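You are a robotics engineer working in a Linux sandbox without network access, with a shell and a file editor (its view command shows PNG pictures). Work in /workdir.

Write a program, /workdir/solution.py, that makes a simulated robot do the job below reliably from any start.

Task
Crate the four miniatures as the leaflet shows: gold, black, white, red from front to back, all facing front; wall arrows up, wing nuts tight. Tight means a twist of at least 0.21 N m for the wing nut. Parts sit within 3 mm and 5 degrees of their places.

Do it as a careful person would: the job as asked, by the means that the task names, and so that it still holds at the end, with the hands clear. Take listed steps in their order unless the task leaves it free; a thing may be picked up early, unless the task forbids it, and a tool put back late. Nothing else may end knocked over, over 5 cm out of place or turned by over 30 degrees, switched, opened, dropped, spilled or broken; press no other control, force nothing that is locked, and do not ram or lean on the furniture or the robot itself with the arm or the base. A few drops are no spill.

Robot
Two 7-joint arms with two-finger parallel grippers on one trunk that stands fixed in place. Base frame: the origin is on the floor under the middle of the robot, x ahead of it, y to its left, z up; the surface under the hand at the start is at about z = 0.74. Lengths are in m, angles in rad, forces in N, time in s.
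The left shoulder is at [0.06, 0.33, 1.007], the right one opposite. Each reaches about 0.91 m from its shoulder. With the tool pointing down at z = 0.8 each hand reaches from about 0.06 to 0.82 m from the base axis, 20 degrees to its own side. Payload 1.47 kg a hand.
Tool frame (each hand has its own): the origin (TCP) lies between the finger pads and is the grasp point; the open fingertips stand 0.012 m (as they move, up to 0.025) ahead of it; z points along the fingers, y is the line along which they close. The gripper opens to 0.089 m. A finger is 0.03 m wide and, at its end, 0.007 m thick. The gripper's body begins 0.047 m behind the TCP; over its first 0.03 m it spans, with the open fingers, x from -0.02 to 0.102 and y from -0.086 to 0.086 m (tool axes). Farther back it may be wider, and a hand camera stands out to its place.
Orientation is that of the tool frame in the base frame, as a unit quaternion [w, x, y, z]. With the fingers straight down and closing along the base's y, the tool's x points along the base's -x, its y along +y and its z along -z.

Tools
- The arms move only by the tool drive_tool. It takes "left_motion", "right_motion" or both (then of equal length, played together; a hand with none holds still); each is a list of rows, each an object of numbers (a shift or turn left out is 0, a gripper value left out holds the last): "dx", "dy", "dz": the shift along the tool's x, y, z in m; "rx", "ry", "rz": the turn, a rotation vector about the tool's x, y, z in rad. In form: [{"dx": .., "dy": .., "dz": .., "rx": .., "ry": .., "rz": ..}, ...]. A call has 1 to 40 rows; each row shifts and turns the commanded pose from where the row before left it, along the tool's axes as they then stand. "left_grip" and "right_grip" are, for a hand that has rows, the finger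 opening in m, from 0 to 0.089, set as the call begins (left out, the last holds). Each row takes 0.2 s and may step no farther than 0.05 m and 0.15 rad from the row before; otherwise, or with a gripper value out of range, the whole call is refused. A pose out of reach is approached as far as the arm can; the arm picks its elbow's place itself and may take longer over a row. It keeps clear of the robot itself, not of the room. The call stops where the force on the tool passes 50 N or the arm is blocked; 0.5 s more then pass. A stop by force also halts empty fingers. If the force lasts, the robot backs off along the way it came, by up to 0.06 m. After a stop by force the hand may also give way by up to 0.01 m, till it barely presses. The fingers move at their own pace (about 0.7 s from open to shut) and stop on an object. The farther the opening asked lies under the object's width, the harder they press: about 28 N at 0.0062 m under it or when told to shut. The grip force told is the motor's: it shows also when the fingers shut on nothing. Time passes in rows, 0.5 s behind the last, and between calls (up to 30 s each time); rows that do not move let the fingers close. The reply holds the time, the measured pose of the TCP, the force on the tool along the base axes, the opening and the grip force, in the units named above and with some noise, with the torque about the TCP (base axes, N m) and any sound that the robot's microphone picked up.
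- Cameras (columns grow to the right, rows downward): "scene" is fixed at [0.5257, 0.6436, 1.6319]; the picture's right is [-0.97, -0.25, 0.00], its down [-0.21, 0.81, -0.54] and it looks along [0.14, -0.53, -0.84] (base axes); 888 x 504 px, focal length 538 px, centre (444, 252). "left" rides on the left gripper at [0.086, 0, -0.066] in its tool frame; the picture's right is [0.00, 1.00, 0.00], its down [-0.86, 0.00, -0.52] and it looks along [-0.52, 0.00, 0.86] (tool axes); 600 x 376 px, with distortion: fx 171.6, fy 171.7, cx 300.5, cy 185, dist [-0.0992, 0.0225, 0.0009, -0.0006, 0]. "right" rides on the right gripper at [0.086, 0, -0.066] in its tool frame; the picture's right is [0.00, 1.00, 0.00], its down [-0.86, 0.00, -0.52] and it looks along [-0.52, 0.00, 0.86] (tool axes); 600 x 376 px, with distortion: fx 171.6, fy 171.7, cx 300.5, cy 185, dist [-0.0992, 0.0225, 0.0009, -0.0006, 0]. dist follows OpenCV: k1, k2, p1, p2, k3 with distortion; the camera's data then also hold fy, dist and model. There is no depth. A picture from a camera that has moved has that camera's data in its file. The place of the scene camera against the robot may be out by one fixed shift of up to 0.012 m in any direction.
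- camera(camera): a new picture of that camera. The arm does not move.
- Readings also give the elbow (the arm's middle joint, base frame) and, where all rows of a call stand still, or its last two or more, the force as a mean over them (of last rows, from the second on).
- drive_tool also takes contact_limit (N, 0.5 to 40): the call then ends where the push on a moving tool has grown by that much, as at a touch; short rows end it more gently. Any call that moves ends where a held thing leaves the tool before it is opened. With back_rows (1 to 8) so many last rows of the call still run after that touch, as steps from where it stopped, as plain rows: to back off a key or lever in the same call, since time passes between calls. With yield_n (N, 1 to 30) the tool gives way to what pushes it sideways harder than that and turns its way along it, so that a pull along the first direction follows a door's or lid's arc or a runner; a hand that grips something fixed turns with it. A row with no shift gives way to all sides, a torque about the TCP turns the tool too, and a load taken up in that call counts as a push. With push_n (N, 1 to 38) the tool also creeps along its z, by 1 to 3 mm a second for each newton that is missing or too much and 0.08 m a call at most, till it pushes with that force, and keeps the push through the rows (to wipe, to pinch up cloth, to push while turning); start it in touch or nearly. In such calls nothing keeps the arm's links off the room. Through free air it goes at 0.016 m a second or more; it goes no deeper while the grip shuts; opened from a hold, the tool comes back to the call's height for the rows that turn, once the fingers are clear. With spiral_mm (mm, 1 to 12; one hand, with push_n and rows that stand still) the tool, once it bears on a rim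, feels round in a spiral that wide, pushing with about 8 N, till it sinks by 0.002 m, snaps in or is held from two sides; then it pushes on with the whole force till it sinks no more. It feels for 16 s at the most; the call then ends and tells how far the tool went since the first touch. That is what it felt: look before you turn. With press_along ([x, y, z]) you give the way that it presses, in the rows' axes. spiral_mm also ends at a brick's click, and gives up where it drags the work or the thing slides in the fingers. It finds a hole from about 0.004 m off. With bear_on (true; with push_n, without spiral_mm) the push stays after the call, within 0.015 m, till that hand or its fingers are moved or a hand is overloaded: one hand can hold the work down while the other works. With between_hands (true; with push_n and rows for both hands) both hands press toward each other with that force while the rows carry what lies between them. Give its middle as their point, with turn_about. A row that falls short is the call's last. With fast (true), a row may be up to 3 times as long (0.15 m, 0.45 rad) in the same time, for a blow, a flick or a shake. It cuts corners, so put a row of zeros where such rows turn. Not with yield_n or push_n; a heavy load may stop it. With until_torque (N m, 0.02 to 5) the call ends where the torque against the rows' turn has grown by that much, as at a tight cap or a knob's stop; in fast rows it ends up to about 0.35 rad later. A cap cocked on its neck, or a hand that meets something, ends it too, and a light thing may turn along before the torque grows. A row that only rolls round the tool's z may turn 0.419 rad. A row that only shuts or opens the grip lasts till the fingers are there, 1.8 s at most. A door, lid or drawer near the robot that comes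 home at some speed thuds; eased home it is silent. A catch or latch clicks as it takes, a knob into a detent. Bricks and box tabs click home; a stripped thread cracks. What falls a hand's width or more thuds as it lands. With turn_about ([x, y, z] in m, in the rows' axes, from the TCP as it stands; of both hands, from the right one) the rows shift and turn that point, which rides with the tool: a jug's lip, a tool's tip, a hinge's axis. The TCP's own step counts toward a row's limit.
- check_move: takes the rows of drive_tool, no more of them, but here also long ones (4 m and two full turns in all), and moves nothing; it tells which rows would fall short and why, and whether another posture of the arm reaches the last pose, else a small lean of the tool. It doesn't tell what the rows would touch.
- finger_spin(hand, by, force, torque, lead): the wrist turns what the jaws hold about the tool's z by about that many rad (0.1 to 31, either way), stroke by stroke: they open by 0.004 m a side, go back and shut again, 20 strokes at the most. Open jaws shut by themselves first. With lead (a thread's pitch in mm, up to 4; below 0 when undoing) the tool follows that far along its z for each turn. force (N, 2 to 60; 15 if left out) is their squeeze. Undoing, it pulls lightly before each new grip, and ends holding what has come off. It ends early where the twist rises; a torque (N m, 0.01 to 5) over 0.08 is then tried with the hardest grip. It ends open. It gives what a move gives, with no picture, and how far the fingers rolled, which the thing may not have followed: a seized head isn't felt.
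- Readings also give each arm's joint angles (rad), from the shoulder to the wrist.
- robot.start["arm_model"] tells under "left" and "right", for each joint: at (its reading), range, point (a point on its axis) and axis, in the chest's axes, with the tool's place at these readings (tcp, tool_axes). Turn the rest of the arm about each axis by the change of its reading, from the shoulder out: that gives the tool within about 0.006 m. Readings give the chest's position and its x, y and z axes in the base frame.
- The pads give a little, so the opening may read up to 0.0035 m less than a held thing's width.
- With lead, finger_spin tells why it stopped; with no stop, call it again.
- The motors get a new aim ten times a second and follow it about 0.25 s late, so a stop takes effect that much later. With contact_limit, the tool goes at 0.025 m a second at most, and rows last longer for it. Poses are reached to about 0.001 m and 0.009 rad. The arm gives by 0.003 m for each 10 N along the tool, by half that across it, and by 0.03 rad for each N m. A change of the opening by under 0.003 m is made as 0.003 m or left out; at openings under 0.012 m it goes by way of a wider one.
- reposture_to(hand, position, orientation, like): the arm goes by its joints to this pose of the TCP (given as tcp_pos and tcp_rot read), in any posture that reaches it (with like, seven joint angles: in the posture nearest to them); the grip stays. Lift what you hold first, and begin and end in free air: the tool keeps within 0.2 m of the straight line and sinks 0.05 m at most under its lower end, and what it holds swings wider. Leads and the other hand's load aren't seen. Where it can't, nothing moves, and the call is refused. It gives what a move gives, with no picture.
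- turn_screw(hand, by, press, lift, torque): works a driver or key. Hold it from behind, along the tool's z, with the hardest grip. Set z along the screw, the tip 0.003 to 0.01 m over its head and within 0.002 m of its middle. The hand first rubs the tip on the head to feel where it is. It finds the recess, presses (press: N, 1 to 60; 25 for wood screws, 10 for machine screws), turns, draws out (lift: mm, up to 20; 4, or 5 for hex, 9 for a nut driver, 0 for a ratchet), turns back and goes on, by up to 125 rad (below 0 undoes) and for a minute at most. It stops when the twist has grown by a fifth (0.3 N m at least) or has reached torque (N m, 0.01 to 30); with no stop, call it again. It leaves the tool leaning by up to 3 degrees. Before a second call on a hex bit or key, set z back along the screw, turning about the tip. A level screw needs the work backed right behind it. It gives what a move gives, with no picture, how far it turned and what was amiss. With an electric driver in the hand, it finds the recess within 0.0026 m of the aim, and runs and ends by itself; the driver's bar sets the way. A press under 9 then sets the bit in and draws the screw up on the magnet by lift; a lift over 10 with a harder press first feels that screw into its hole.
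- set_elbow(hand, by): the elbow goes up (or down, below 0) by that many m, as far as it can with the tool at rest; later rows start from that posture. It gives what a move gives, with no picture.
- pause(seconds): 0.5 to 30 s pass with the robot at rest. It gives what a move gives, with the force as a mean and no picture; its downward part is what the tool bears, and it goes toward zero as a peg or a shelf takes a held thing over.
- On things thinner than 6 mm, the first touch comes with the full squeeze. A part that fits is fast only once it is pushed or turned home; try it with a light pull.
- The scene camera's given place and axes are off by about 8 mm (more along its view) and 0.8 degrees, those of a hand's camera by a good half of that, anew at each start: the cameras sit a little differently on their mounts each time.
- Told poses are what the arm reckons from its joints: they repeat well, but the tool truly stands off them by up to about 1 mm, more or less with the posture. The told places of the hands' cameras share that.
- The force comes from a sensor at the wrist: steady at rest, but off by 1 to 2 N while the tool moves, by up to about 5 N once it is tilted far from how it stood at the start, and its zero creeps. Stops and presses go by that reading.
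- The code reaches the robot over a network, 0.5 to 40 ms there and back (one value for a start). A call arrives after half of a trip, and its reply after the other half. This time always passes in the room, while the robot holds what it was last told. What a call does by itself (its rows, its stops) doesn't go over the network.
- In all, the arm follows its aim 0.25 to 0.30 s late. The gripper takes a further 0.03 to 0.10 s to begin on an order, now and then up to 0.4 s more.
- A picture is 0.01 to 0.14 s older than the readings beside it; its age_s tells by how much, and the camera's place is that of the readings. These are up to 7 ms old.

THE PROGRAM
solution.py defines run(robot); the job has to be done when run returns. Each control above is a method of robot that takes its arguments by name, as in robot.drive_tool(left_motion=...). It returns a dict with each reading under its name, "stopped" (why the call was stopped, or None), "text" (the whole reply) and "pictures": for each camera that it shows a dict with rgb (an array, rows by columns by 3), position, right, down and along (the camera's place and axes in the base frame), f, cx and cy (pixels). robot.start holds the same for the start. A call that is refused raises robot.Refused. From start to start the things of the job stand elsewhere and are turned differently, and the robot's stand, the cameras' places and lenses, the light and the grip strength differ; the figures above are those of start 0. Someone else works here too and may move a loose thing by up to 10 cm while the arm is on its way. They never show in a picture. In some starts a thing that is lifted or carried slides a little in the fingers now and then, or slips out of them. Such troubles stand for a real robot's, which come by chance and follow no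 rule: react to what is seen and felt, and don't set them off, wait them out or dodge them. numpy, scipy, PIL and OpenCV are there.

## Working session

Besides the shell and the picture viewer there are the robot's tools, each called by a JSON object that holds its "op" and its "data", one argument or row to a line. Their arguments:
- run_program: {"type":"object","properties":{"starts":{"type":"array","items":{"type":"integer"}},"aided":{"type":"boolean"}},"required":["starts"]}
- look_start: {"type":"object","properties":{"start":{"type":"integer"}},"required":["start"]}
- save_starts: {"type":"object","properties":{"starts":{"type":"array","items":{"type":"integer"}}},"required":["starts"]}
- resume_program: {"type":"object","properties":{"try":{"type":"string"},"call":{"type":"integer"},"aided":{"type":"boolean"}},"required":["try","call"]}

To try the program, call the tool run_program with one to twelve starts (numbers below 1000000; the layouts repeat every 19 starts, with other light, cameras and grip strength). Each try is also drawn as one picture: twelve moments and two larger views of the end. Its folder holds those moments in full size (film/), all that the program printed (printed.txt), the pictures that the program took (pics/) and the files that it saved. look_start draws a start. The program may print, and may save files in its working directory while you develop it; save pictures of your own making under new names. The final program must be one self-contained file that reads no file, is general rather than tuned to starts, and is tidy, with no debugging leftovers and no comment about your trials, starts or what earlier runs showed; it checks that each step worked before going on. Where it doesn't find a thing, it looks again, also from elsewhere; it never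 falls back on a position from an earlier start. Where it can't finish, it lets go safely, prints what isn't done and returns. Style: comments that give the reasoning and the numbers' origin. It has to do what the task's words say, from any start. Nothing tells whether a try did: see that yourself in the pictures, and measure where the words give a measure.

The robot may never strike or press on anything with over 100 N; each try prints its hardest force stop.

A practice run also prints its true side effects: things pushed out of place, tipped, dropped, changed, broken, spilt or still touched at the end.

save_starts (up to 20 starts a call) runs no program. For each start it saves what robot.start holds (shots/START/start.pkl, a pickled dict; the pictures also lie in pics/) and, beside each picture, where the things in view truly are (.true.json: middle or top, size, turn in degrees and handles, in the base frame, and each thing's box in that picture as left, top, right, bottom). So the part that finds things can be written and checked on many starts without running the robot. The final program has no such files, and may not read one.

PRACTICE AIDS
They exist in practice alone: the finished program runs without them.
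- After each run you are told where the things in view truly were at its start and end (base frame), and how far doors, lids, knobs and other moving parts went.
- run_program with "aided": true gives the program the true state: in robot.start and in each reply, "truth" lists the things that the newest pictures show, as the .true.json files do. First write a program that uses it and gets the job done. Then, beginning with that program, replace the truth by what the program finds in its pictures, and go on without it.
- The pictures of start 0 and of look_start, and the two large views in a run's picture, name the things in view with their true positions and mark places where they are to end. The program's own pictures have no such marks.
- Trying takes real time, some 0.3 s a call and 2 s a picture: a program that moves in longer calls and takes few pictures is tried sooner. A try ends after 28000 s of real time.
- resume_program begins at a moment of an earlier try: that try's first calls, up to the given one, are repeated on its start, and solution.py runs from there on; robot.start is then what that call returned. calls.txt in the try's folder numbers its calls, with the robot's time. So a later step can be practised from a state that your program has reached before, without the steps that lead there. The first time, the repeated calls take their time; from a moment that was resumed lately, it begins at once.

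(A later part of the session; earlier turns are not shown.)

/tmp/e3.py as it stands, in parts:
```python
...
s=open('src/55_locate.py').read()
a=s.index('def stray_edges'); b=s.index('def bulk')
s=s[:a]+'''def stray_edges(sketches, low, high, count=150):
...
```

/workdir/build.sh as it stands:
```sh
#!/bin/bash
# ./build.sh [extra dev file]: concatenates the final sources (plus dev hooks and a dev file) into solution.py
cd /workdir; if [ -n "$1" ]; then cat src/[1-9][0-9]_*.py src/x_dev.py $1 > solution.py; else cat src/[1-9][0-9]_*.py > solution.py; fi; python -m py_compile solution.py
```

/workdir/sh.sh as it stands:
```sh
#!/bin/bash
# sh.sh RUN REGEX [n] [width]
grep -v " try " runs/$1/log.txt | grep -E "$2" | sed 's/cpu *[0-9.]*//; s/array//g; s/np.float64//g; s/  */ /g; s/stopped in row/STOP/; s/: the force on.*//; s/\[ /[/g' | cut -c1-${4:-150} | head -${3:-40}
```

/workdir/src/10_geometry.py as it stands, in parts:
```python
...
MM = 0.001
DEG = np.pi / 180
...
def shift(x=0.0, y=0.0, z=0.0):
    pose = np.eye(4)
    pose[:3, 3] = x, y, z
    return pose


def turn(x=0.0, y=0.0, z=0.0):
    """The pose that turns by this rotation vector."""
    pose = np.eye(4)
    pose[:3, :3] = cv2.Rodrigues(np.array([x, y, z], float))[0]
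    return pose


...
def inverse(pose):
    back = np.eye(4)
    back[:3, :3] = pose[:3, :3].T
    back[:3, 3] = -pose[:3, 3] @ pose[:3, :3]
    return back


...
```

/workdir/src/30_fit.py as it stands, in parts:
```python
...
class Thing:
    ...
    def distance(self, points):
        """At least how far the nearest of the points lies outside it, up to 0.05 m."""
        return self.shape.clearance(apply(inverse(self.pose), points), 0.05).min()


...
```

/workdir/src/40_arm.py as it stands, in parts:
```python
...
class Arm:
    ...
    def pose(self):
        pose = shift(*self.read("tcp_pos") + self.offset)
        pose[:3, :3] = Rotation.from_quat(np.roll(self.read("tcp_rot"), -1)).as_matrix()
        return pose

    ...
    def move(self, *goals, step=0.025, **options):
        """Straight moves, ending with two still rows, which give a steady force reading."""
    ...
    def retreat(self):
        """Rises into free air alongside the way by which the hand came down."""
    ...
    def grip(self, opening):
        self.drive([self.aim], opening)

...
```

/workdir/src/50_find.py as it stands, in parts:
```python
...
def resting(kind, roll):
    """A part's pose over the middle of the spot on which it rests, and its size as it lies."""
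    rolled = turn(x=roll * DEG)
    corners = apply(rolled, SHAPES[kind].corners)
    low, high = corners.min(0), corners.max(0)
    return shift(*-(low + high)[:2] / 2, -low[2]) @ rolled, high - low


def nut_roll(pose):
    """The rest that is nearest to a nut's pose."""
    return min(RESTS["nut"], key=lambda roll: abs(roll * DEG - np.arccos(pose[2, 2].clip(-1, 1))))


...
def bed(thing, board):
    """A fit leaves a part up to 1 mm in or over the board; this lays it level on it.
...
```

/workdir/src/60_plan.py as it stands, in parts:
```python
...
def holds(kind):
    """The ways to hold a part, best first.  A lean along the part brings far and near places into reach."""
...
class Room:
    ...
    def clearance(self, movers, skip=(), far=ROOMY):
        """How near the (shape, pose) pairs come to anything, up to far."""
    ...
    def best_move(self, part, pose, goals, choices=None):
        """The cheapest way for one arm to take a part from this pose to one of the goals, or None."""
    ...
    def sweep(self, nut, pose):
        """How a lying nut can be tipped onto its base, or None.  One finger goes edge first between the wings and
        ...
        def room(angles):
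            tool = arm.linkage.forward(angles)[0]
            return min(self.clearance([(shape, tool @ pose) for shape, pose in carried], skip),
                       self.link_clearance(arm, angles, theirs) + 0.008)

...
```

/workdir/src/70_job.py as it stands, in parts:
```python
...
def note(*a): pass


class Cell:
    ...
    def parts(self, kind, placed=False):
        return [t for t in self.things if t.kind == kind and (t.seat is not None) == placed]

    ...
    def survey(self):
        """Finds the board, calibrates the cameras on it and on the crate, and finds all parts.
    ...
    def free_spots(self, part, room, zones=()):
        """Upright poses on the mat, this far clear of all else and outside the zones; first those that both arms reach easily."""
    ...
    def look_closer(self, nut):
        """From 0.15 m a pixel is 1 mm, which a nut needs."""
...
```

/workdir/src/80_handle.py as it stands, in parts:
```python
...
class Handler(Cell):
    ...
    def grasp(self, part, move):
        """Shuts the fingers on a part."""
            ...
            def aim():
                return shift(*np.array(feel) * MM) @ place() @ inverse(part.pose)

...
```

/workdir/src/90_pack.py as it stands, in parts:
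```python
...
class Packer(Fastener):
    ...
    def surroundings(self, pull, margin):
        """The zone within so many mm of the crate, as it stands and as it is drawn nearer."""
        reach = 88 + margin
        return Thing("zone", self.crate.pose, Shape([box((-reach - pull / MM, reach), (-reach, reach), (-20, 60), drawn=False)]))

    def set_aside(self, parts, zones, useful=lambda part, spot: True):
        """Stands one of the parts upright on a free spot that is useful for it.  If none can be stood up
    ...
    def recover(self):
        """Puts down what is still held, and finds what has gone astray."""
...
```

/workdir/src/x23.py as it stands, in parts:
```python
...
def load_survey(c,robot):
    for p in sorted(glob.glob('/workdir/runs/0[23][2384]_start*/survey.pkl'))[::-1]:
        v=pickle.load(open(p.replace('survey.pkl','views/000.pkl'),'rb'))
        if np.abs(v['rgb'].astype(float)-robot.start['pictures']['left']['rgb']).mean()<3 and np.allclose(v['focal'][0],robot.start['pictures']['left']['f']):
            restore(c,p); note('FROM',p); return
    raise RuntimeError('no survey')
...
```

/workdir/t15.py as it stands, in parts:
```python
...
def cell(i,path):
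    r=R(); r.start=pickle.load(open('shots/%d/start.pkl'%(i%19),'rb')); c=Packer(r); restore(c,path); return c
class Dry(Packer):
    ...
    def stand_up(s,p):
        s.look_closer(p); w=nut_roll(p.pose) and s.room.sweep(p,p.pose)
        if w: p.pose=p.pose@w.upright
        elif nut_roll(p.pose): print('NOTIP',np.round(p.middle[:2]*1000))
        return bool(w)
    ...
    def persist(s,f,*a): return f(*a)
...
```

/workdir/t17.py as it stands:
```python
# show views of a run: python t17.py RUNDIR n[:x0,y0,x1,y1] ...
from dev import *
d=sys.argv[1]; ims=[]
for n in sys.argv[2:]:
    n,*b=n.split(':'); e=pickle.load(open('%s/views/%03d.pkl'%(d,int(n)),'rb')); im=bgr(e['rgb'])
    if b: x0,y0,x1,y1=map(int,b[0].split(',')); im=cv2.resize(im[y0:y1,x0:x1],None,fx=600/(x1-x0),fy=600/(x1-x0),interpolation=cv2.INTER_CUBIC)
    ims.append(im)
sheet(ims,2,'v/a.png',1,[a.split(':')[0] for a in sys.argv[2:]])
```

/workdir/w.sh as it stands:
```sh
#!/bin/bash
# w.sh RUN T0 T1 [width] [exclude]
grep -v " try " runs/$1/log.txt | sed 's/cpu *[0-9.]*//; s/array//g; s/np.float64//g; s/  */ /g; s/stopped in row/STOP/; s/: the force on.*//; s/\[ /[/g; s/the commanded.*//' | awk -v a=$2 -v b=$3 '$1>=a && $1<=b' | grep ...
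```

```bash
cd /workdir; cat > t50.py <<'E'
from t15 import *
for line in open('layouts.txt'):
    k,d=line.split(); n=int(d.split('start')[1]); c=cell(n,d+'/survey.pkl'); c.__class__=Dry
    N=c.parts('nut')
    c.things[:]=[t for t in c.things if t.kind in('nut','board','crate')]
    for p in N: bed(p,c.board)
    for p in N:
        if nut_roll(p.pose) and not c.room.sweep(p,p.pose):
            spot=p.pose@inverse(resting('nut',nut_roll(p.pose))[0]); up,far=spot@shift(y=.016),spot@shift(y=.021)
            car=any(t.distance(far[None,:3,3])<MM for t in c.things+c.room.fixtures if t is not p)
            cl=c.room.clearance([(p.shape,shift(z=2*MM)@a) for a in (up,far)],[p],MM)
            b=inverse(c.board.pose)@spot
            goals=[s@turn(z=y*DEG)@resting('nut',nut_roll(p.pose))[0] for s in itertools.islice(c.free_spots(p,.04),3) for y in range(0,360,60)]
            m=c.room.best_move(p,p.pose,goals,holds('nut'))
            print(k,np.round(b[:3,3]*1e3),'dir',np.round(b[:2,1],1),'carried',car,'clear %.1f'%(cl*1e3),m and ('cost %.1f'%m.hold.cost,'closing',np.round(m.hold.pose[:3,1],1)))
E
python t50.py
```

```text
0 [  22. -279.    0.] dir [-0.2 -1. ] carried True clear 1.0 ('cost 22.0', 'closing', array([1., 0., 0.]))
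0 [  17. -250.    0.] dir [-0.1 -1. ] carried True clear -3.6 ('cost 22.0', 'closing', array([1., 0., 0.]))
5 [ -99. -450.   -9.] dir [0.5 0.8] carried True clear -0.9 ('cost 22.6', 'closing', array([ 0.9,  0. , -0.5]))
6 [-195. -221.   -9.] dir [-1.  -0.2] carried False clear 1.0 ('cost 20.0', 'closing', array([0. , 0.5, 0.9]))
7 [ -89. -440.   -9.] dir [0.3 1. ] carried True clear -4.0 ('cost 24.4', 'closing', array([ 0.9,  0. , -0.5]))
9 [ -27. -450.   -9.] dir [ 1.  -0.2] carried True clear 0.1 ('cost 22.5', 'closing', array([ 0.,  0., -1.]))
11 [ -72. -454.   -9.] dir [0.8 0.6] carried True clear -0.0 ('cost 21.8', 'closing', array([0., 0., 1.]))
13 [ -23. -448.   -9.] dir [0.3 0.9] carried True clear -3.0 ('cost 23.0', 'closing', array([1., 0., 0.]))
13 [ -87. -442.   -9.] dir [-0.8  0.6] carried True clear -4.0 ('cost 23.7', 'closing', array([0.5, 0. , 0.9]))
16 [ -95. -448.   -9.] dir [0.8 0.6] carried True clear -1.4 ('cost 22.9', 'closing', array([ 0.5,  0. , -0.9]))
17 [-104. -452.   -9.] dir [-0.3  0.9] carried True clear -3.0 ('cost 22.6', 'closing', array([-0.9,  0. , -0.5]))
18 [ -92. -470.   -9.] dir [ 0.9 -0.5] carried True clear 1.0 ('cost 20.0', 'closing', array([0., 0., 1.]))
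```

```bash
cd /workdir; sed -n '1,8p' src/x23.py > src/x24.py; cat >> src/x24.py <<'E'
def run(robot):
    c=Packer(robot); note('CELL',c); load_survey(c,robot)
    def job(nut):
        if c.stand_up(nut): return False
        if nut.pose[2,2]>.7: return True
        return not c.set_aside([nut],[c.surroundings(0,52)])
    def up(nut):
        for k in range(6):
            if c.persist(job,nut): break
        note('RESULT',k,nut.middle*1000,nut.pose[2,2])
    for nut in c.parts('nut'):
        try: up(nut)
        except Exception: note(traceback.format_exc())
    for j,nut in enumerate(c.parts('nut')):
        try:
            c.recover()
            if nut.vague: c.look_closer(nut)
            m=c.room.best_move(nut,nut.pose,[nut.pose])
            if not m: note('NOPICK',nut.middle*1000); continue
            c.grasp(nut,m); a=m.arm
            a.move(shift(z=.025)@a.aim); a.move(a.aim@turn(x=.9,y=.2*(j%2))); a.grip(.03); a.move(shift(z=.03)@a.aim); a.move(a.aim@turn(x=-.9,y=-.2*(j%2))); a.exit=m.source.poses; a.retreat()
            nut.lost=True; note('DROPPED'); up(nut)
        except Exception: note(traceback.format_exc())
    note('SAVE','end')
E
./build.sh src/x24.py
```

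```text
(no output)
```

{"op": "run_program", "data": {
  "starts": [95,100,102,93],
  "aided": true
}}

```text
start 95: the program ran to its end; ended at 639 s after 352 calls; force stops 0; side effects: none; picture: runs/036_start95/film.png
truly, at the start (base frame, m): gold framed miniature middle [0.617, 0.22, 0.794], turned -90.0 degrees; crate wall middle [0.697, 0.385, 0.805], turned -90.0 degrees; black framed miniature middle [0.457, 0.22, 0.794], turned -90.0 degrees; crate wall middle [0.617, 0.385, 0.805], turned -90.0 degrees; white framed miniature middle [0.697, 0.22, 0.794], turned -90.0 degrees; crate wall middle [0.537, 0.385, 0.805], turned -90.0 degrees; red framed miniature middle [0.537, 0.22, 0.794], turned -90.0 degrees; crate wall middle [0.457, 0.385, 0.805], turned -90.0 degrees; black foam comb middle [0.492, -0.1, 0.762], turned -90.0 degrees; blue foam comb middle [0.657, -0.1, 0.761], turned -90.0 degrees; lid batten middle [0.499, 0.035, 0.755], turned 0.0 degrees; black foam comb middle [0.428, -0.275, 0.762], turned -7.0 degrees; blue foam comb middle [0.657, -0.158, 0.761], turned -90.0 degrees; lid batten middle [0.408, 0.026, 0.754], turned 14.0 degrees; crate lid middle [0.656, -0.368, 0.763], turned 90.0 degrees; wing nut middle [0.599, -0.244, 0.756], turned 169.0 degrees
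truly, at the end (base frame, m): gold framed miniature middle [0.617, 0.22, 0.794], turned -90.0 degrees; crate wall middle [0.697, 0.385, 0.805], turned -90.0 degrees; black framed miniature middle [0.457, 0.22, 0.794], turned -90.0 degrees; crate wall middle [0.617, 0.385, 0.805], turned -90.0 degrees; white framed miniature middle [0.697, 0.22, 0.794], turned -90.0 degrees; crate wall middle [0.537, 0.385, 0.805], turned -90.0 degrees; red framed miniature middle [0.537, 0.22, 0.794], turned -90.0 degrees; crate wall middle [0.457, 0.385, 0.805], turned -90.0 degrees; black foam comb middle [0.492, -0.099, 0.762], turned -90.0 degrees; blue foam comb middle [0.657, -0.1, 0.761], turned -90.0 degrees; lid batten middle [0.499, 0.035, 0.755], turned 0.0 degrees; black foam comb middle [0.428, -0.275, 0.762], turned -7.0 degrees; blue foam comb middle [0.657, -0.158, 0.761], turned -90.0 degrees; lid batten middle [0.408, 0.026, 0.754], turned 14.0 degrees; crate lid middle [0.656, -0.368, 0.763], turned 90.0 degrees; wing nut middle [0.593, -0.24, 0.758], turned -164.0 degrees

start 100: the program ran to its end; ended at 448 s after 264 calls; force stops 0; side effects: none; picture: runs/036_start100/film.png
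truly, at the start (base frame, m): gold framed miniature middle [0.467, 0.27, 0.794], turned -90.0 degrees; crate wall middle [0.547, 0.435, 0.805], turned -90.0 degrees; black framed miniature middle [0.307, 0.27, 0.794], turned -90.0 degrees; crate wall middle [0.467, 0.435, 0.805], turned -90.0 degrees; white framed miniature middle [0.547, 0.27, 0.794], turned -90.0 degrees; crate wall middle [0.387, 0.435, 0.805], turned -90.0 degrees; red framed miniature middle [0.387, 0.27, 0.794], turned -90.0 degrees; crate wall middle [0.307, 0.435, 0.805], turned -90.0 degrees; black foam comb middle [0.356, 0.002, 0.762], turned 11.0 degrees; blue foam comb middle [0.507, -0.05, 0.761], turned -90.0 degrees; lid batten middle [0.344, 0.193, 0.755], turned -2.0 degrees; black foam comb middle [0.245, -0.308, 0.759], turned 165.0 degrees; blue foam comb middle [0.583, -0.114, 0.761], turned -113.0 degrees; lid batten middle [0.297, 0.085, 0.755], turned 0.0 degrees; crate lid middle [0.48, -0.302, 0.763], turned 125.0 degrees; wing nut middle [0.327, -0.17, 0.758], turned 0.0 degrees
truly, at the end (base frame, m): gold framed miniature middle [0.467, 0.27, 0.794], turned -90.0 degrees; crate wall middle [0.547, 0.435, 0.805], turned -90.0 degrees; black framed miniature middle [0.307, 0.27, 0.794], turned -90.0 degrees; crate wall middle [0.467, 0.435, 0.805], turned -90.0 degrees; white framed miniature middle [0.547, 0.27, 0.794], turned -90.0 degrees; crate wall middle [0.387, 0.435, 0.805], turned -90.0 degrees; red framed miniature middle [0.387, 0.27, 0.794], turned -90.0 degrees; crate wall middle [0.307, 0.435, 0.805], turned -90.0 degrees; black foam comb middle [0.356, 0.002, 0.762], turned 11.0 degrees; blue foam comb middle [0.507, -0.05, 0.761], turned -90.0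 degrees; lid batten middle [0.344, 0.193, 0.755], turned -2.0 degrees; black foam comb middle [0.244, -0.308, 0.758], turned 166.0 degrees; blue foam comb middle [0.583, -0.114, 0.761], turned -113.0 degrees; lid batten middle [0.297, 0.085, 0.755], turned 0.0 degrees; crate lid middle [0.48, -0.302, 0.763], turned 125.0 degrees; wing nut middle [0.331, -0.156, 0.758], turned -2.0 degrees

start 102: the program ran to its end; ended at 493 s after 285 calls; force stops 0; side effects: none; picture: runs/036_start102/film.png
truly, at the start (base frame, m): gold framed miniature middle [0.617, 0.22, 0.794], turned -90.0 degrees; crate wall middle [0.697, 0.385, 0.805], turned -90.0 degrees; black framed miniature middle [0.457, 0.22, 0.794], turned -90.0 degrees; crate wall middle [0.617, 0.385, 0.805], turned -90.0 degrees; white framed miniature middle [0.697, 0.22, 0.794], turned -90.0 degrees; crate wall middle [0.537, 0.385, 0.805], turned -90.0 degrees; red framed miniature middle [0.537, 0.22, 0.794], turned -90.0 degrees; crate wall middle [0.457, 0.385, 0.805], turned -90.0 degrees; black foam comb middle [0.492, -0.1, 0.762], turned -90.0 degrees; blue foam comb middle [0.657, -0.1, 0.761], turned -90.0 degrees; lid batten middle [0.499, 0.035, 0.755], turned 0.0 degrees; black foam comb middle [0.492, -0.158, 0.762], turned -90.0 degrees; blue foam comb middle [0.657, -0.158, 0.761], turned -90.0 degrees; lid batten middle [0.447, 0.035, 0.755], turned 0.0 degrees; crate lid middle [0.716, -0.33, 0.763], turned 103.0 degrees; wing nut middle [0.583, -0.402, 0.748], turned -106.0 degrees
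truly, at the end (base frame, m): gold framed miniature middle [0.617, 0.22, 0.794], turned -90.0 degrees; crate wall middle [0.697, 0.385, 0.805], turned -90.0 degrees; black framed miniature middle [0.457, 0.22, 0.794], turned -90.0 degrees; crate wall middle [0.617, 0.385, 0.805], turned -90.0 degrees; white framed miniature middle [0.697, 0.22, 0.794], turned -90.0 degrees; crate wall middle [0.537, 0.385, 0.805], turned -90.0 degrees; red framed miniature middle [0.537, 0.22, 0.794], turned -90.0 degrees; crate wall middle [0.457, 0.385, 0.805], turned -90.0 degrees; black foam comb middle [0.492, -0.1, 0.762], turned -90.0 degrees; blue foam comb middle [0.657, -0.1, 0.761], turned -90.0 degrees; lid batten middle [0.499, 0.035, 0.755], turned 0.0 degrees; black foam comb middle [0.492, -0.158, 0.762], turned -90.0 degrees; blue foam comb middle [0.657, -0.158, 0.761], turned -90.0 degrees; lid batten middle [0.447, 0.035, 0.755], turned 0.0 degrees; crate lid middle [0.716, -0.33, 0.763], turned 103.0 degrees; wing nut middle [0.583, -0.402, 0.748], turned -106.0 degrees

start 93: the program ran to its end; ended at 369 s after 208 calls; force stops 0; side effects: none; picture: runs/036_start93/film.png
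truly, at the start (base frame, m): gold framed miniature middle [0.567, 0.22, 0.794], turned -90.0 degrees; crate wall middle [0.647, 0.385, 0.805], turned -90.0 degrees; black framed miniature middle [0.407, 0.22, 0.794], turned -90.0 degrees; crate wall middle [0.567, 0.385, 0.805], turned -90.0 degrees; white framed miniature middle [0.647, 0.22, 0.794], turned -90.0 degrees; crate wall middle [0.487, 0.385, 0.805], turned -90.0 degrees; red framed miniature middle [0.487, 0.22, 0.794], turned -90.0 degrees; crate wall middle [0.407, 0.385, 0.805], turned -90.0 degrees; black foam comb middle [0.442, -0.1, 0.762], turned -90.0 degrees; blue foam comb middle [0.607, -0.1, 0.761], turned -90.0 degrees; lid batten middle [0.449, 0.035, 0.755], turned 0.0 degrees; black foam comb middle [0.356, -0.262, 0.761], turned -21.0 degrees; blue foam comb middle [0.562, -0.197, 0.761], turned -54.0 degrees; lid batten middle [0.397, 0.035, 0.755], turned 0.0 degrees; crate lid middle [0.581, -0.411, 0.762], turned 113.0 degrees; wing nut middle [0.427, -0.22, 0.758], turned 0.0 degrees
truly, at the end (base frame, m): gold framed miniature middle [0.567, 0.22, 0.794], turned -90.0 degrees; crate wall middle [0.647, 0.385, 0.805], turned -90.0 degrees; black framed miniature middle [0.407, 0.22, 0.794], turned -90.0 degrees; crate wall middle [0.567, 0.385, 0.805], turned -90.0 degrees; white framed miniature middle [0.647, 0.22, 0.794], turned -90.0 degrees; crate wall middle [0.487, 0.385, 0.805], turned -90.0 degrees; red framed miniature middle [0.487, 0.22, 0.794], turned -90.0 degrees; crate wall middle [0.407, 0.385, 0.805], turned -90.0 degrees; black foam comb middle [0.442, -0.1, 0.762], turned -90.0 degrees; blue foam comb middle [0.607, -0.1, 0.761], turned -90.0 degrees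; lid batten middle [0.449, 0.035, 0.755], turned 0.0 degrees; black foam comb middle [0.356, -0.262, 0.761], turned -21.0 degrees; blue foam comb middle [0.562, -0.197, 0.761], turned -54.0 degrees; lid batten middle [0.397, 0.035, 0.755], turned 0.0 degrees; crate lid middle [0.581, -0.411, 0.762], turned 113.0 degrees; wing nut middle [0.426, -0.2, 0.758], turned -4.0 degrees
```

```bash
cd /workdir; for s in 95 100 102 93; do echo -n "$s: "; grep -E "TIP|RESULT|ASIDE|TROUBLE|DROPPED|NOPICK|Trouble|Lost|Error|HARD| shut" runs/036_start$s/log.txt | awk '{for(i=1;i<=NF;i++) if($i~/^(TIP|RESULT|ASIDE|TROUBLE|DROPPED|NOPICK|HARD|shut)$/){ if($i=="TIP") printf "TIP%s(%s)%s ",$(i+1),int($1),($NF=="None"?"":"STOP"); else if($i=="RESULT") printf "=>%s/%s | ",$(i+1),substr($NF,1,4); else if($i=="TROUBLE") printf "TROUBLE(%s %s) ",$1,$(i+4); else if ($i=="shut") printf "s%s ",$(i+1); else printf "%s ",$i; next}; printf "%s ",substr($0,1,60)}'; echo; done
```

```text
95: ASIDE s17.9 TIP90(90) =>2/1.0 | ASIDE s32.0 TIP90(180) =>2/1.0 | TIP90(224) =>1/1.0 | TIP90(268) =>1/0.99 | s2.9 DROPPED ASIDE s32.3 TIP90(426) =>2/1.0 | s2.9 DROPPED =>0/1.0 | s2.9 DROPPED =>0/1.0 | s2.9 DROPPED TROUBLE(612.9 not) =>0/1.0 | 
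100: ASIDE s31.7 TIP90(95)STOP =>2/1.0 | =>0/1.0 | =>0/1.0 | TIP90(163) =>1/1.0 | s2.9 DROPPED =>0/1.0 | s2.9 HARD HARD DROPPED =>0/1.0 | s3.1 HARD DROPPED TIP119(365) =>1/1.0 | s2.9 DROPPED =>0/1.0 | 
102: ASIDE s32.0 TROUBLE(47.0 left) TIP90(95) ASIDE s32.0 TIP119(202) =>3/0.99 | TIP90(251) =>1/1.0 | =>0/1.0 | ASIDE =>0/6.12 | s2.9 DROPPED =>0/0.99 | s2.9 DROPPED TIP119(425) =>1/1.0 | s2.9 DROPPED =>0/1.0 | NOPICK 
93: ASIDE s31.6 TIP90(90) =>2/1.0 | TIP90(135) =>1/0.99 | =>0/1.0 | TIP90(187) =>1/0.99 | s3.2 DROPPED =>0/1.0 | NOPICK s2.7 DROPPED =>0/1.0 | s2.7 HARD HARD DROPPED =>0/1.0 | 
```

```bash
cd /workdir; ./w.sh 036_start102 40 205 190 | grep -v "crate\|confirm"; ./w.sh 036_start102 270 300 190 | head -5; ./sh.sh 036_start100 "HARD|STOP|stopped" 6 260;  ./sh.sh 036_start93 "HARD|NOPICK" 4 260; ./w.sh 036_start95 590 640 190
```

```text
 41.4 down [0.46 0.63 2.53 1.55 -1.26 -1.41] [-0.5 0.1 0.2] None q3 0.00
 43.0 shut 32.0 [0.9 0.5 1.7] 28.4
 45.0 lifted [-0.1 -0.1 -0.1] 0.032
 47.0 TROUBLE the nut has left the fingers STOP 8 (right hand): the held thing left the tool; 
 58.4 nut 0.49
 58.4 SOUGHT nut [487.52 -405.81 755.77] (([472.03, -416.45, 747.07]), ([0.32, 0.95, 0. ])) [4, 5, 6, 7, 8]
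 58.4 stray False
 72.0 closer 0.43 [472.07 -425.45 747.11] -> [472.3 -425.07 747.63] x [0.95 -0. 0.32] z [0. -1. -0.02] [9, 10, 11]
 95.3 TIP 90 right [471.78 -425.74 746.76] [-0.5 0.1 -0.1] None
 109.8 closer 0.58 [472.04 -409.75 748.96] -> [474.68 -419.78 746.64] x [1. -0.09 -0.02] z [-0.09 -0.86 -0.51] [13, 14, 15]
 109.8 ASIDE nut False 119 right cost 22.0 from [474.68 -419.78 745.42] to [436.79 -218.41 758.78]
 133.6 down [0.75 0.67 2.48 2.83 -0.1 1.65] [-0.3 -0.1 0.2] None q3 -0.15
 134.8 shut 32.0 [0.4 -0.8 3.6] 28.1
 136.8 lifted [0. -0.1 0. ] 0.032
 148.8 stop [0.64 0.33 0.2 ] [0.4 0.2 0.7]
 148.8 lowered [0.64 0.33 0.2 ] [0.4 0.2 0.7] q3 0.07
 149.8 open [0. -0.1 0.2]
 164.4 nut 0.57
 164.4 SOUGHT nut [437.43 -225.87 754.44] (([437.28, -217.55, 758.5 ]), ([-0.01, 0.86, -0.5 ])) [17, 18, 19, 20, 21]
 164.4 stray False
 180.2 closer 0.45 [437.38 -225.33 753.96] -> [437.57 -225.4 754.86] x [1. 0.03 -0.01] z [0.02 -0.87 -0.5 ] [22, 23, 24]
 202.3 TIP 119 right [437.43 -226.22 754.42] [0. -0.6 0.2] None
 278.7 closer 0.40 [476.55 -319.71 757.71] -> [477.13 -319.86 758.78] x [1. 0. -0.] z [0. -0. 1.] [36, 37, 38]
 278.7 RESULT 0 [477.13 -319.86 757.96] 1.0
 291.1 closer 0.40 [582.97 -401.27 748.59] -> [583.85 -402.13 750.68] x [-0.26 -0.88 -0.4 ] z [-0.96 0.28 0. ] [39, 40, 41]
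 291.1 NO ASIDE nut [([583.85, -402.13, 746.76])]
 291.1 RESULT 0 [583.85 -402.13 746.76] 6.123233995736765e-17
 95.9 TIP 90 right [446.48 -135.65 755.29] [0.1 0.2 -0.2] STOP 14 (right hand)
 258.9 HARD right STOP 7 (right hand): the arm was blocked (forearm on something outside); the commanded pose is now the measured one [0.3265, -0.1703, 0.8071] ['_run_code', '<module>', 'run', 'move', 'drive']
 262.0 HARD right STOP 2 (right hand): the arm was blocked (forearm on something outside); the commanded pose is now the measured one [0.3244, -0.1693, 0.8104] ['_run_code', '<module>', 'run', 'move', 'drive']
 318.4 HARD right STOP 4 (right hand): the arm was blocked (forearm on something outside); the commanded pose is now the measured one [0.32, -0.2175, 0.8274] ['_run_code', '<module>', 'run', 'move', 'drive']
 264.0 NOPICK [492.45 -247.92 757.51]
 333.4 HARD right STOP 11 (right hand): the arm was blocked; the commanded pose is now the measured one [0.4364, -0.3597, 0.809] ['_run_code', '<module>', 'run', 'move', 'drive']
 337.3 HARD right STOP 3 (right hand): the arm was blocked; the commanded pose is now the measured one [0.4371, -0.36, 0.8218] ['_run_code', '<module>', 'run', 'move', 'drive']
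 598.6 crate 0.67 3042 1 [0.02 0.7 0.02 2.45 -0.32 0.12] views [72, 73, 74, 75, 76]
 598.6 nut 0.29
 598.6 SOUGHT nut [511.97 -317.64 757.91] (([493.02, -319.58, 748.81]), ([-0., 0., 1.])) [72, 73, 74, 75, 76]
 598.6 stray False
 612.9 closer 0.00 [493.04 -319.57 757.81] -> [481.56 -306.9 757.91] x [-0.51 0.86 0. ] z [-0. -0. 1.] [77, 78, 79]
 612.9 TROUBLE the nut is not where it should be None [0.089, 0.0301]
 625.0 crate 0.66 2779 1 [0.07 0.17 -0.09 2.29 0.6 -0.42] views [80, 81, 82, 83, 84]
 625.0 nut 0.35
 625.0 SOUGHT nut [493.04 -319.57 757.92] (([550.09, -242.65, 748.83]), ([0., 0., 1.])) [80, 81, 82, 83, 84]
 625.0 stray False
 638.9 closer 0.34 [550.11 -242.64 757.83] -> [550.54 -243.32 758.35] x [-0.37 0.93 0. ] z [0.01 0. 1. ] [85, 86, 87]
 638.9 RESULT 0 [550.54 -243.32 757.91] 1.0
```

```bash
cd /workdir; ./w.sh 034_start98 790 900 190 | grep -v "confirm" | head -24; cat t22.py | head -20; cat src/x18.py; sed -n 1,60p t35.py
```

```text
 809.0 down [0.34 -0.19 0.68 -1.81 -0.16 3.1 ] [0.4 -0.3 0.3] None q3 -0.17
 810.1 shut 4.8 [0.3 -0.1 0.5] 22.5
 812.1 lifted [-0.1 -0.2 -0.1] 0.0048
 816.0 TROUBLE the wall has left the fingers stopped (left hand): the held thing left the tool; 
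 825.3 crate 0.70 4413 0 [-0.66 0.78 -0.21 0.87 1.57 -0.29] views [96, 97, 98, 99, 100]
 825.3 located 0.78 (([566.42, 133.13, 762.91]), ([0.23, -0.97, -0.08]))
 825.3 SOUGHT wall [506.77 94.54 804.9 ] (([570.39, 188.79, 767.59]), ([0.23, -0.97, -0.08])) [96, 97, 98, 99, 100]
 825.3 orient wall None [0.35 0.35 -0.36 -0.35] turned
 825.3 stray True
 825.3 PLACED wall off 124.0 mm 168.1 deg [566.42 133.13 762.91]
 825.3 PLACED wall off 124.0 mm 96.0 deg [566.42 133.13 762.91]
 825.3 NO RACK wall None
 825.3 RACK wall None (0,) left cost 0.0 stages 0 tool z [-0. -0. -1.] to [307.65 335.48 748.19]
 862.0 crate 0.74 742 0 [0.35 -0.2 0.47 2.82 0.42 3.74] views [101]
 862.0 wall 0.90 102 [76.8 0.35 22.42 6.03 0.73 -1575.18]
 867.7 down [-0.35 -0.29 0.94 -2.88 2.52 0.45] [0.1 -0.3 0.4] None q3 -0.02
 868.6 shut 4.8 [-1.7 -0.5 0.6] 22.6
 870.5 lifted [-0.6 0.9 0.5] 0.0048
 884.1 watch True [-0.09 -0.18 0.05]
 884.1 crate 0.50 0 0 [0. 0. 0. 0. 0. 0.] views [102, 103]
 884.1 wall 0.74 199 [-2.95 -0.37 0.75 -3.67 8.14 -5.74]
 887.4 crate 0.50 0 0 [0. 0. 0. 0. 0. 0.] views [104, 105]
 887.4 wall 0.65 246 [-0.71 -0.26 0.55 -2.21 4.84 -2.91]
 896.9 stop [0.03 0.15 -0.01] [-0.1 0.1 1.1]
# top view of a saved state: t22.py PKL... -> v/a.png
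from dev import *
def top(path,extra=()):
    s=pickle.load(open(path,'rb')) if isinstance(path,str) else path; im=np.full((480,1000,3),255,np.uint8)
    B=[d['pose'] for d in s['things'] if d['kind']=='board'][0]
    col={'board':(170,220,170),'crate':(100,160,210),'black comb':(0,0,0),'blue comb':(220,100,0),'batten':(30,50,120),'lid':(80,170,230),'nut':(200,0,200),'wall':(60,120,160),'miniature':(0,0,220)}
    for d in sorted(s['things'],key=lambda d:d['kind']!='board'):
        for so in SHAPES[d['kind']].solids:
            p=apply(inverse(B)@d['pose'],so.corners)*1e3; h=cv2.convexHull(np.int32(np.c_[450-p[:,1],230-p[:,0]]))
            cv2.fillConvexPoly(im,h,col[d['kind']]); cv2.polylines(im,[h],True,(60,60,60),1)
    return im
if __name__=='__main__': sheet([top(p) for p in sys.argv[1:]],2,'v/a.png',0.7,[p.split('/')[1] for p in sys.argv[1:]])
def run(robot):
    c=Packer(robot); note('CELL',c); restore(c,'/workdir/runs/025_start62/k1.pkl')
    mv=Arm.move
    def m(s,*a,**k):
        r=mv(s,*a,**k)
        if k.get('contact_limit')==12: note('      v',s.look().n,s.reply['stopped'])
        return r
    Arm.move=m
    try:
        for k in range(2):
            c.persist(lambda:0); note('SAVE','k%d'%k); s=[t for t in c.things if t.stray]
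            if not s: break
            try: c.rescue(s[0])
            except Trouble as e: note('TROUBLE',e)
    except Exception: note(traceback.format_exc())
    note('SAVE','end')
from t15 import *
c=cell(62,'runs/025_start62/k1.pkl'); p=[t for t in c.things if t.stray][0]
for h in plate_holds('miniature'):
    if h.stages:
        for a in c.arms:
            tool=p.pose@h.stages[0][0]
            if a.linkage.may_reach(tool) and c.room.ways_from(a,p,p.pose,h): print(a.hand,'%.1f'%h.cost,tool[:3,2],apply(h.pose,(0,0,.024))*1e3,'%.3f'%h.stages[0][1])
```

```bash
cd /workdir; python t17.py runs/034_start98 96 97 99 100; ./sh.sh 034_start98 "RACK|SOUGHT|TROUBLE|ASIDE" 30 170 | tail -12; sed -n '/^def crate_shape/,/^def /p; /^def wall_shape/,/^def /p; /^def miniature_shape/,/^def /p;/^def frame_shape/,/^def /p' src/20_shapes.py
```

```text
1232.1 NO RACK wall None
1300.6 NO RACK wall None
1300.6 TROUBLE no wall can be brought to its place None [0.0189, 0.016]
1300.6 NO RACK wall None
1300.6 TROUBLE no wall can be brought to its place None [0.0189, 0.016]
1300.6 NO RACK wall None
1300.6 TROUBLE no wall can be brought to its place None [0.0189, 0.016]
1300.6 NO RACK wall None
1300.6 TROUBLE no wall can be brought to its place None [0.0189, 0.016]
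1300.6 NO RACK wall None
1300.6 TROUBLE no wall can be brought to its place None [0.0189, 0.016]
1300.6 NO RACK wall None
def crate_shape():
    solids = [box((-88, 88), (-88, 88), (12, FLOOR))]
    posts = (FLOOR, POST_TOP)
    for sx, sy in CORNERS:
        solids += [box((58 * sx, 88 * sx), (58 * sy, 88 * sy), (0, 12)),
                   box((73.6 * sx, 88 * sx), (73.6 * sy, 88 * sy), posts),
                   box((68 * sx, 73.6 * sx), (79.6 * sy, 88 * sy), posts),
                   box((79.6 * sx, 88 * sx), (68 * sy, 73.6 * sy), posts),
                   box((68 * sx, 73.4 * sx), (68 * sy, 73.4 * sy), posts),
                   rod(STUD * sx, STUD * sy, 3, (POST_TOP, STUD_TOP - 0.5)),
                   box((-60, 60), (CHANNEL * sy + 14.4 * sx, CHANNEL * sy + 19.4 * sx), (FLOOR, FLOOR + 5)),
                   box((67.5 * sx, 72.5 * sx), (CHANNEL * sy - 13, CHANNEL * sy + 13), (FLOOR, FLOOR + 5))]
    return Shape(solids)


@functools.lru_cache(maxsize=None)
def comb_shape(kind, width=26):
def frame_shape():
    """The picture faces -y and lies sunk in a moulding that is rounded off; the back has a brown panel."""
    marks = [e for y, x, z, side in ((6.6, 53, 31, 1), (-2, 52, 31, -1))
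             for rim in [[(-x, y, 45 - z), (x, y, 45 - z), (x, y, 45 + z), (-x, y, 45 + z)]]
             for k in range(4) for e in line(rim[k - 1], rim[k], (0, side, 0))]
    return Shape([box((-66, 66), (-5.6, 6.6), (0, FRAME_HEIGHT)), box((-62, 62), (-6.5, -5.6), (4, 86), drawn=False)], marks)


def lid_shape():
```

View /workdir/v/a.png

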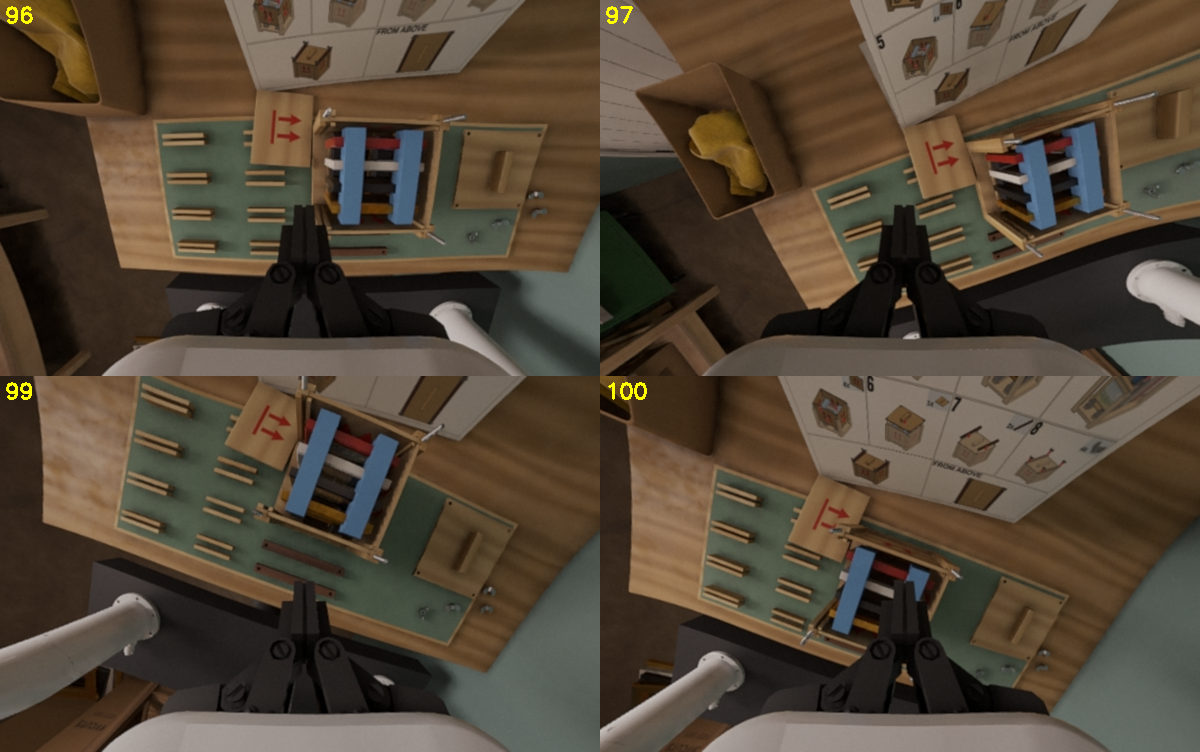

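```bash
cd /workdir; for r in runs/01[5-9]_start* runs/02[0-38]_start* runs/034_start*; do [ -f $r/log.txt ] || continue; n=$(grep -cE " (MOVE|RACK) (miniature|wall)" $r/log.txt); m=$(grep -cE " (MOVE|ASIDE) " $r/log.txt); echo "$n $m"; grep -E -A30 "TROUBLE the (miniature|wall|lid|batten|blue comb|black comb) has (left|twisted)" $r/log.txt | grep -v " try " | awk -v r=${r#runs/} '/TROUBLE the .* has/{if(k)print k; k=r" "$1" "$(NF>8?6:5); for(i=1;i<=NF;i++) if($i=="the"){k=r" "$1" "$(i+1)" "$(i+3)$(i+4); break}; w=0} /SOUGHT/&&!w{w=1; s=$0; sub(/.*SOUGHT/,"",s); gsub(/array|[ ]+/," ",s); k=k" "substr(s,1,95)} /stray/&&w==1{k=k" "$NF; w=2} END{if(k)print k}' >&2; done 2> slips.txt | awk '{a+=$1;b+=$2;c++} END{print "plate picks",a,"all picks",b,"runs",c}'; sed 's/  */ /g; s/( *(//; s/\.[0-9][0-9] / /g' slips.txt | cut -c1-150
```

```text
plate picks 324 all picks 874 runs 54
022_start48 876.4 batten leftthe batten [303 109 751.6 ] [] [131, 132, 133]
022_start51 207.0 miniature leftthe miniature [436 269 793.3 ] [ ([356.66, 269.42, 792.68]), ([516.57, 269.18, 792.9 ]), (
022_start52 1170.3 batten leftthe batten [397 38 752.57] [ ([ 387.09, -174.51, 753.28]), ([388.17, 34.23, 755.24])] [173,
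023_start56 965.3 batten leftthe batten [437 -36.5 753.89] [437.79, -36.88, 754.06]), ([0., 0., 1.])) [118, 119, 120, 12
023_start60 133.1 black hasleft black comb [ 341 -149 761.46] [ 341.63, -149.52, 760.92]), ([ 0., -0., 1.])) [24, 25
023_start60 610.3 blue hasleft blue comb [ 507 -206 760.69] [ 506.77, -206.84, 760.52]), ([ 0., -0., 1.])) [81, 82,
023_start60 1046.0 batten leftthe batten [348 -13 754.45] [386.31, -13.81, 757.24]), ([0., 1., 0.])) [135, 136, 137, 1
023_start64 285.9 miniature leftthe miniature [536.6 219 793.67] None [33, 34, 35, 36]
023_start65 382.9 miniature leftthe miniature [306 220 793.7 ] [307.56, 220.08, 792.3 ]), ([0. , 0.01, 1. ])) [51, 52, 5
023_start66 414.3 miniature leftthe miniature [747 269 794.44] None [41, 42, 43, 44]
034_start93 809.2 wall leftthe wall [645 385 804.54] [539.4 , 342.78, 771.08]), ([ 0.01, -1. , -0. ])) [97, 98, 99, True
034_start94 332.3 miniature leftthe miniature [537 270 793.73] [537.51, 271.48, 838.74]), ([ 0., -0., -1.])) [37, 38, 39 False
034_start98 816.0 wall leftthe wall [506 94 804.9 ] [570.39, 188.79, 767.59]), ([ 0.23, -0.97, -0.08])) [96, 97, 98 True
```

```bash
cd /workdir && cat build.sh && cat src/x15.py && wc -l src/*.py | tail -40 && ls bak && cp -r src bak/src_036 && ./build.sh src/x15.py && wc -l solution.py
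```

```text
#!/bin/bash
# ./build.sh [extra dev file]: concatenates the final sources (plus dev hooks and a dev file) into solution.py
cd /workdir; if [ -n "$1" ]; then cat src/[1-9][0-9]_*.py src/x_dev.py $1 > solution.py; else cat src/[1-9][0-9]_*.py > solution.py; fi; python -m py_compile solution.py
_run=run
def run(robot):
    try: _run(robot)
    except Exception: note(traceback.format_exc()); save(_CELL[0],'end')
    82 src/10_geometry.py
   238 src/20_shapes.py
   232 src/30_fit.py
   250 src/40_arm.py
   361 src/50_find.py
   159 src/55_locate.py
   314 src/60_plan.py
    28 src/65_leaflet.py
   360 src/70_job.py
   425 src/80_handle.py
   276 src/90_pack.py
    11 src/x1.py
    11 src/x10.py
    34 src/x11.py
    30 src/x12.py
    21 src/x12b.py
    11 src/x13.py
    10 src/x14.py
     4 src/x15.py
    43 src/x16.py
    13 src/x17.py
    16 src/x18.py
    17 src/x19.py
    12 src/x2.py
    20 src/x20.py
    33 src/x21.py
    21 src/x22.py
    37 src/x23.py
    32 src/x24.py
    17 src/x3.py
    19 src/x4.py
    20 src/x5.py
    19 src/x6.py
    20 src/x7.py
    31 src/x8.py
     5 src/x9.py
    79 src/x_base.py
    34 src/x_dev.py
  3345 total
src_022
src_023
src_024
src_027
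src_028
src_034
2763 solution.py
```

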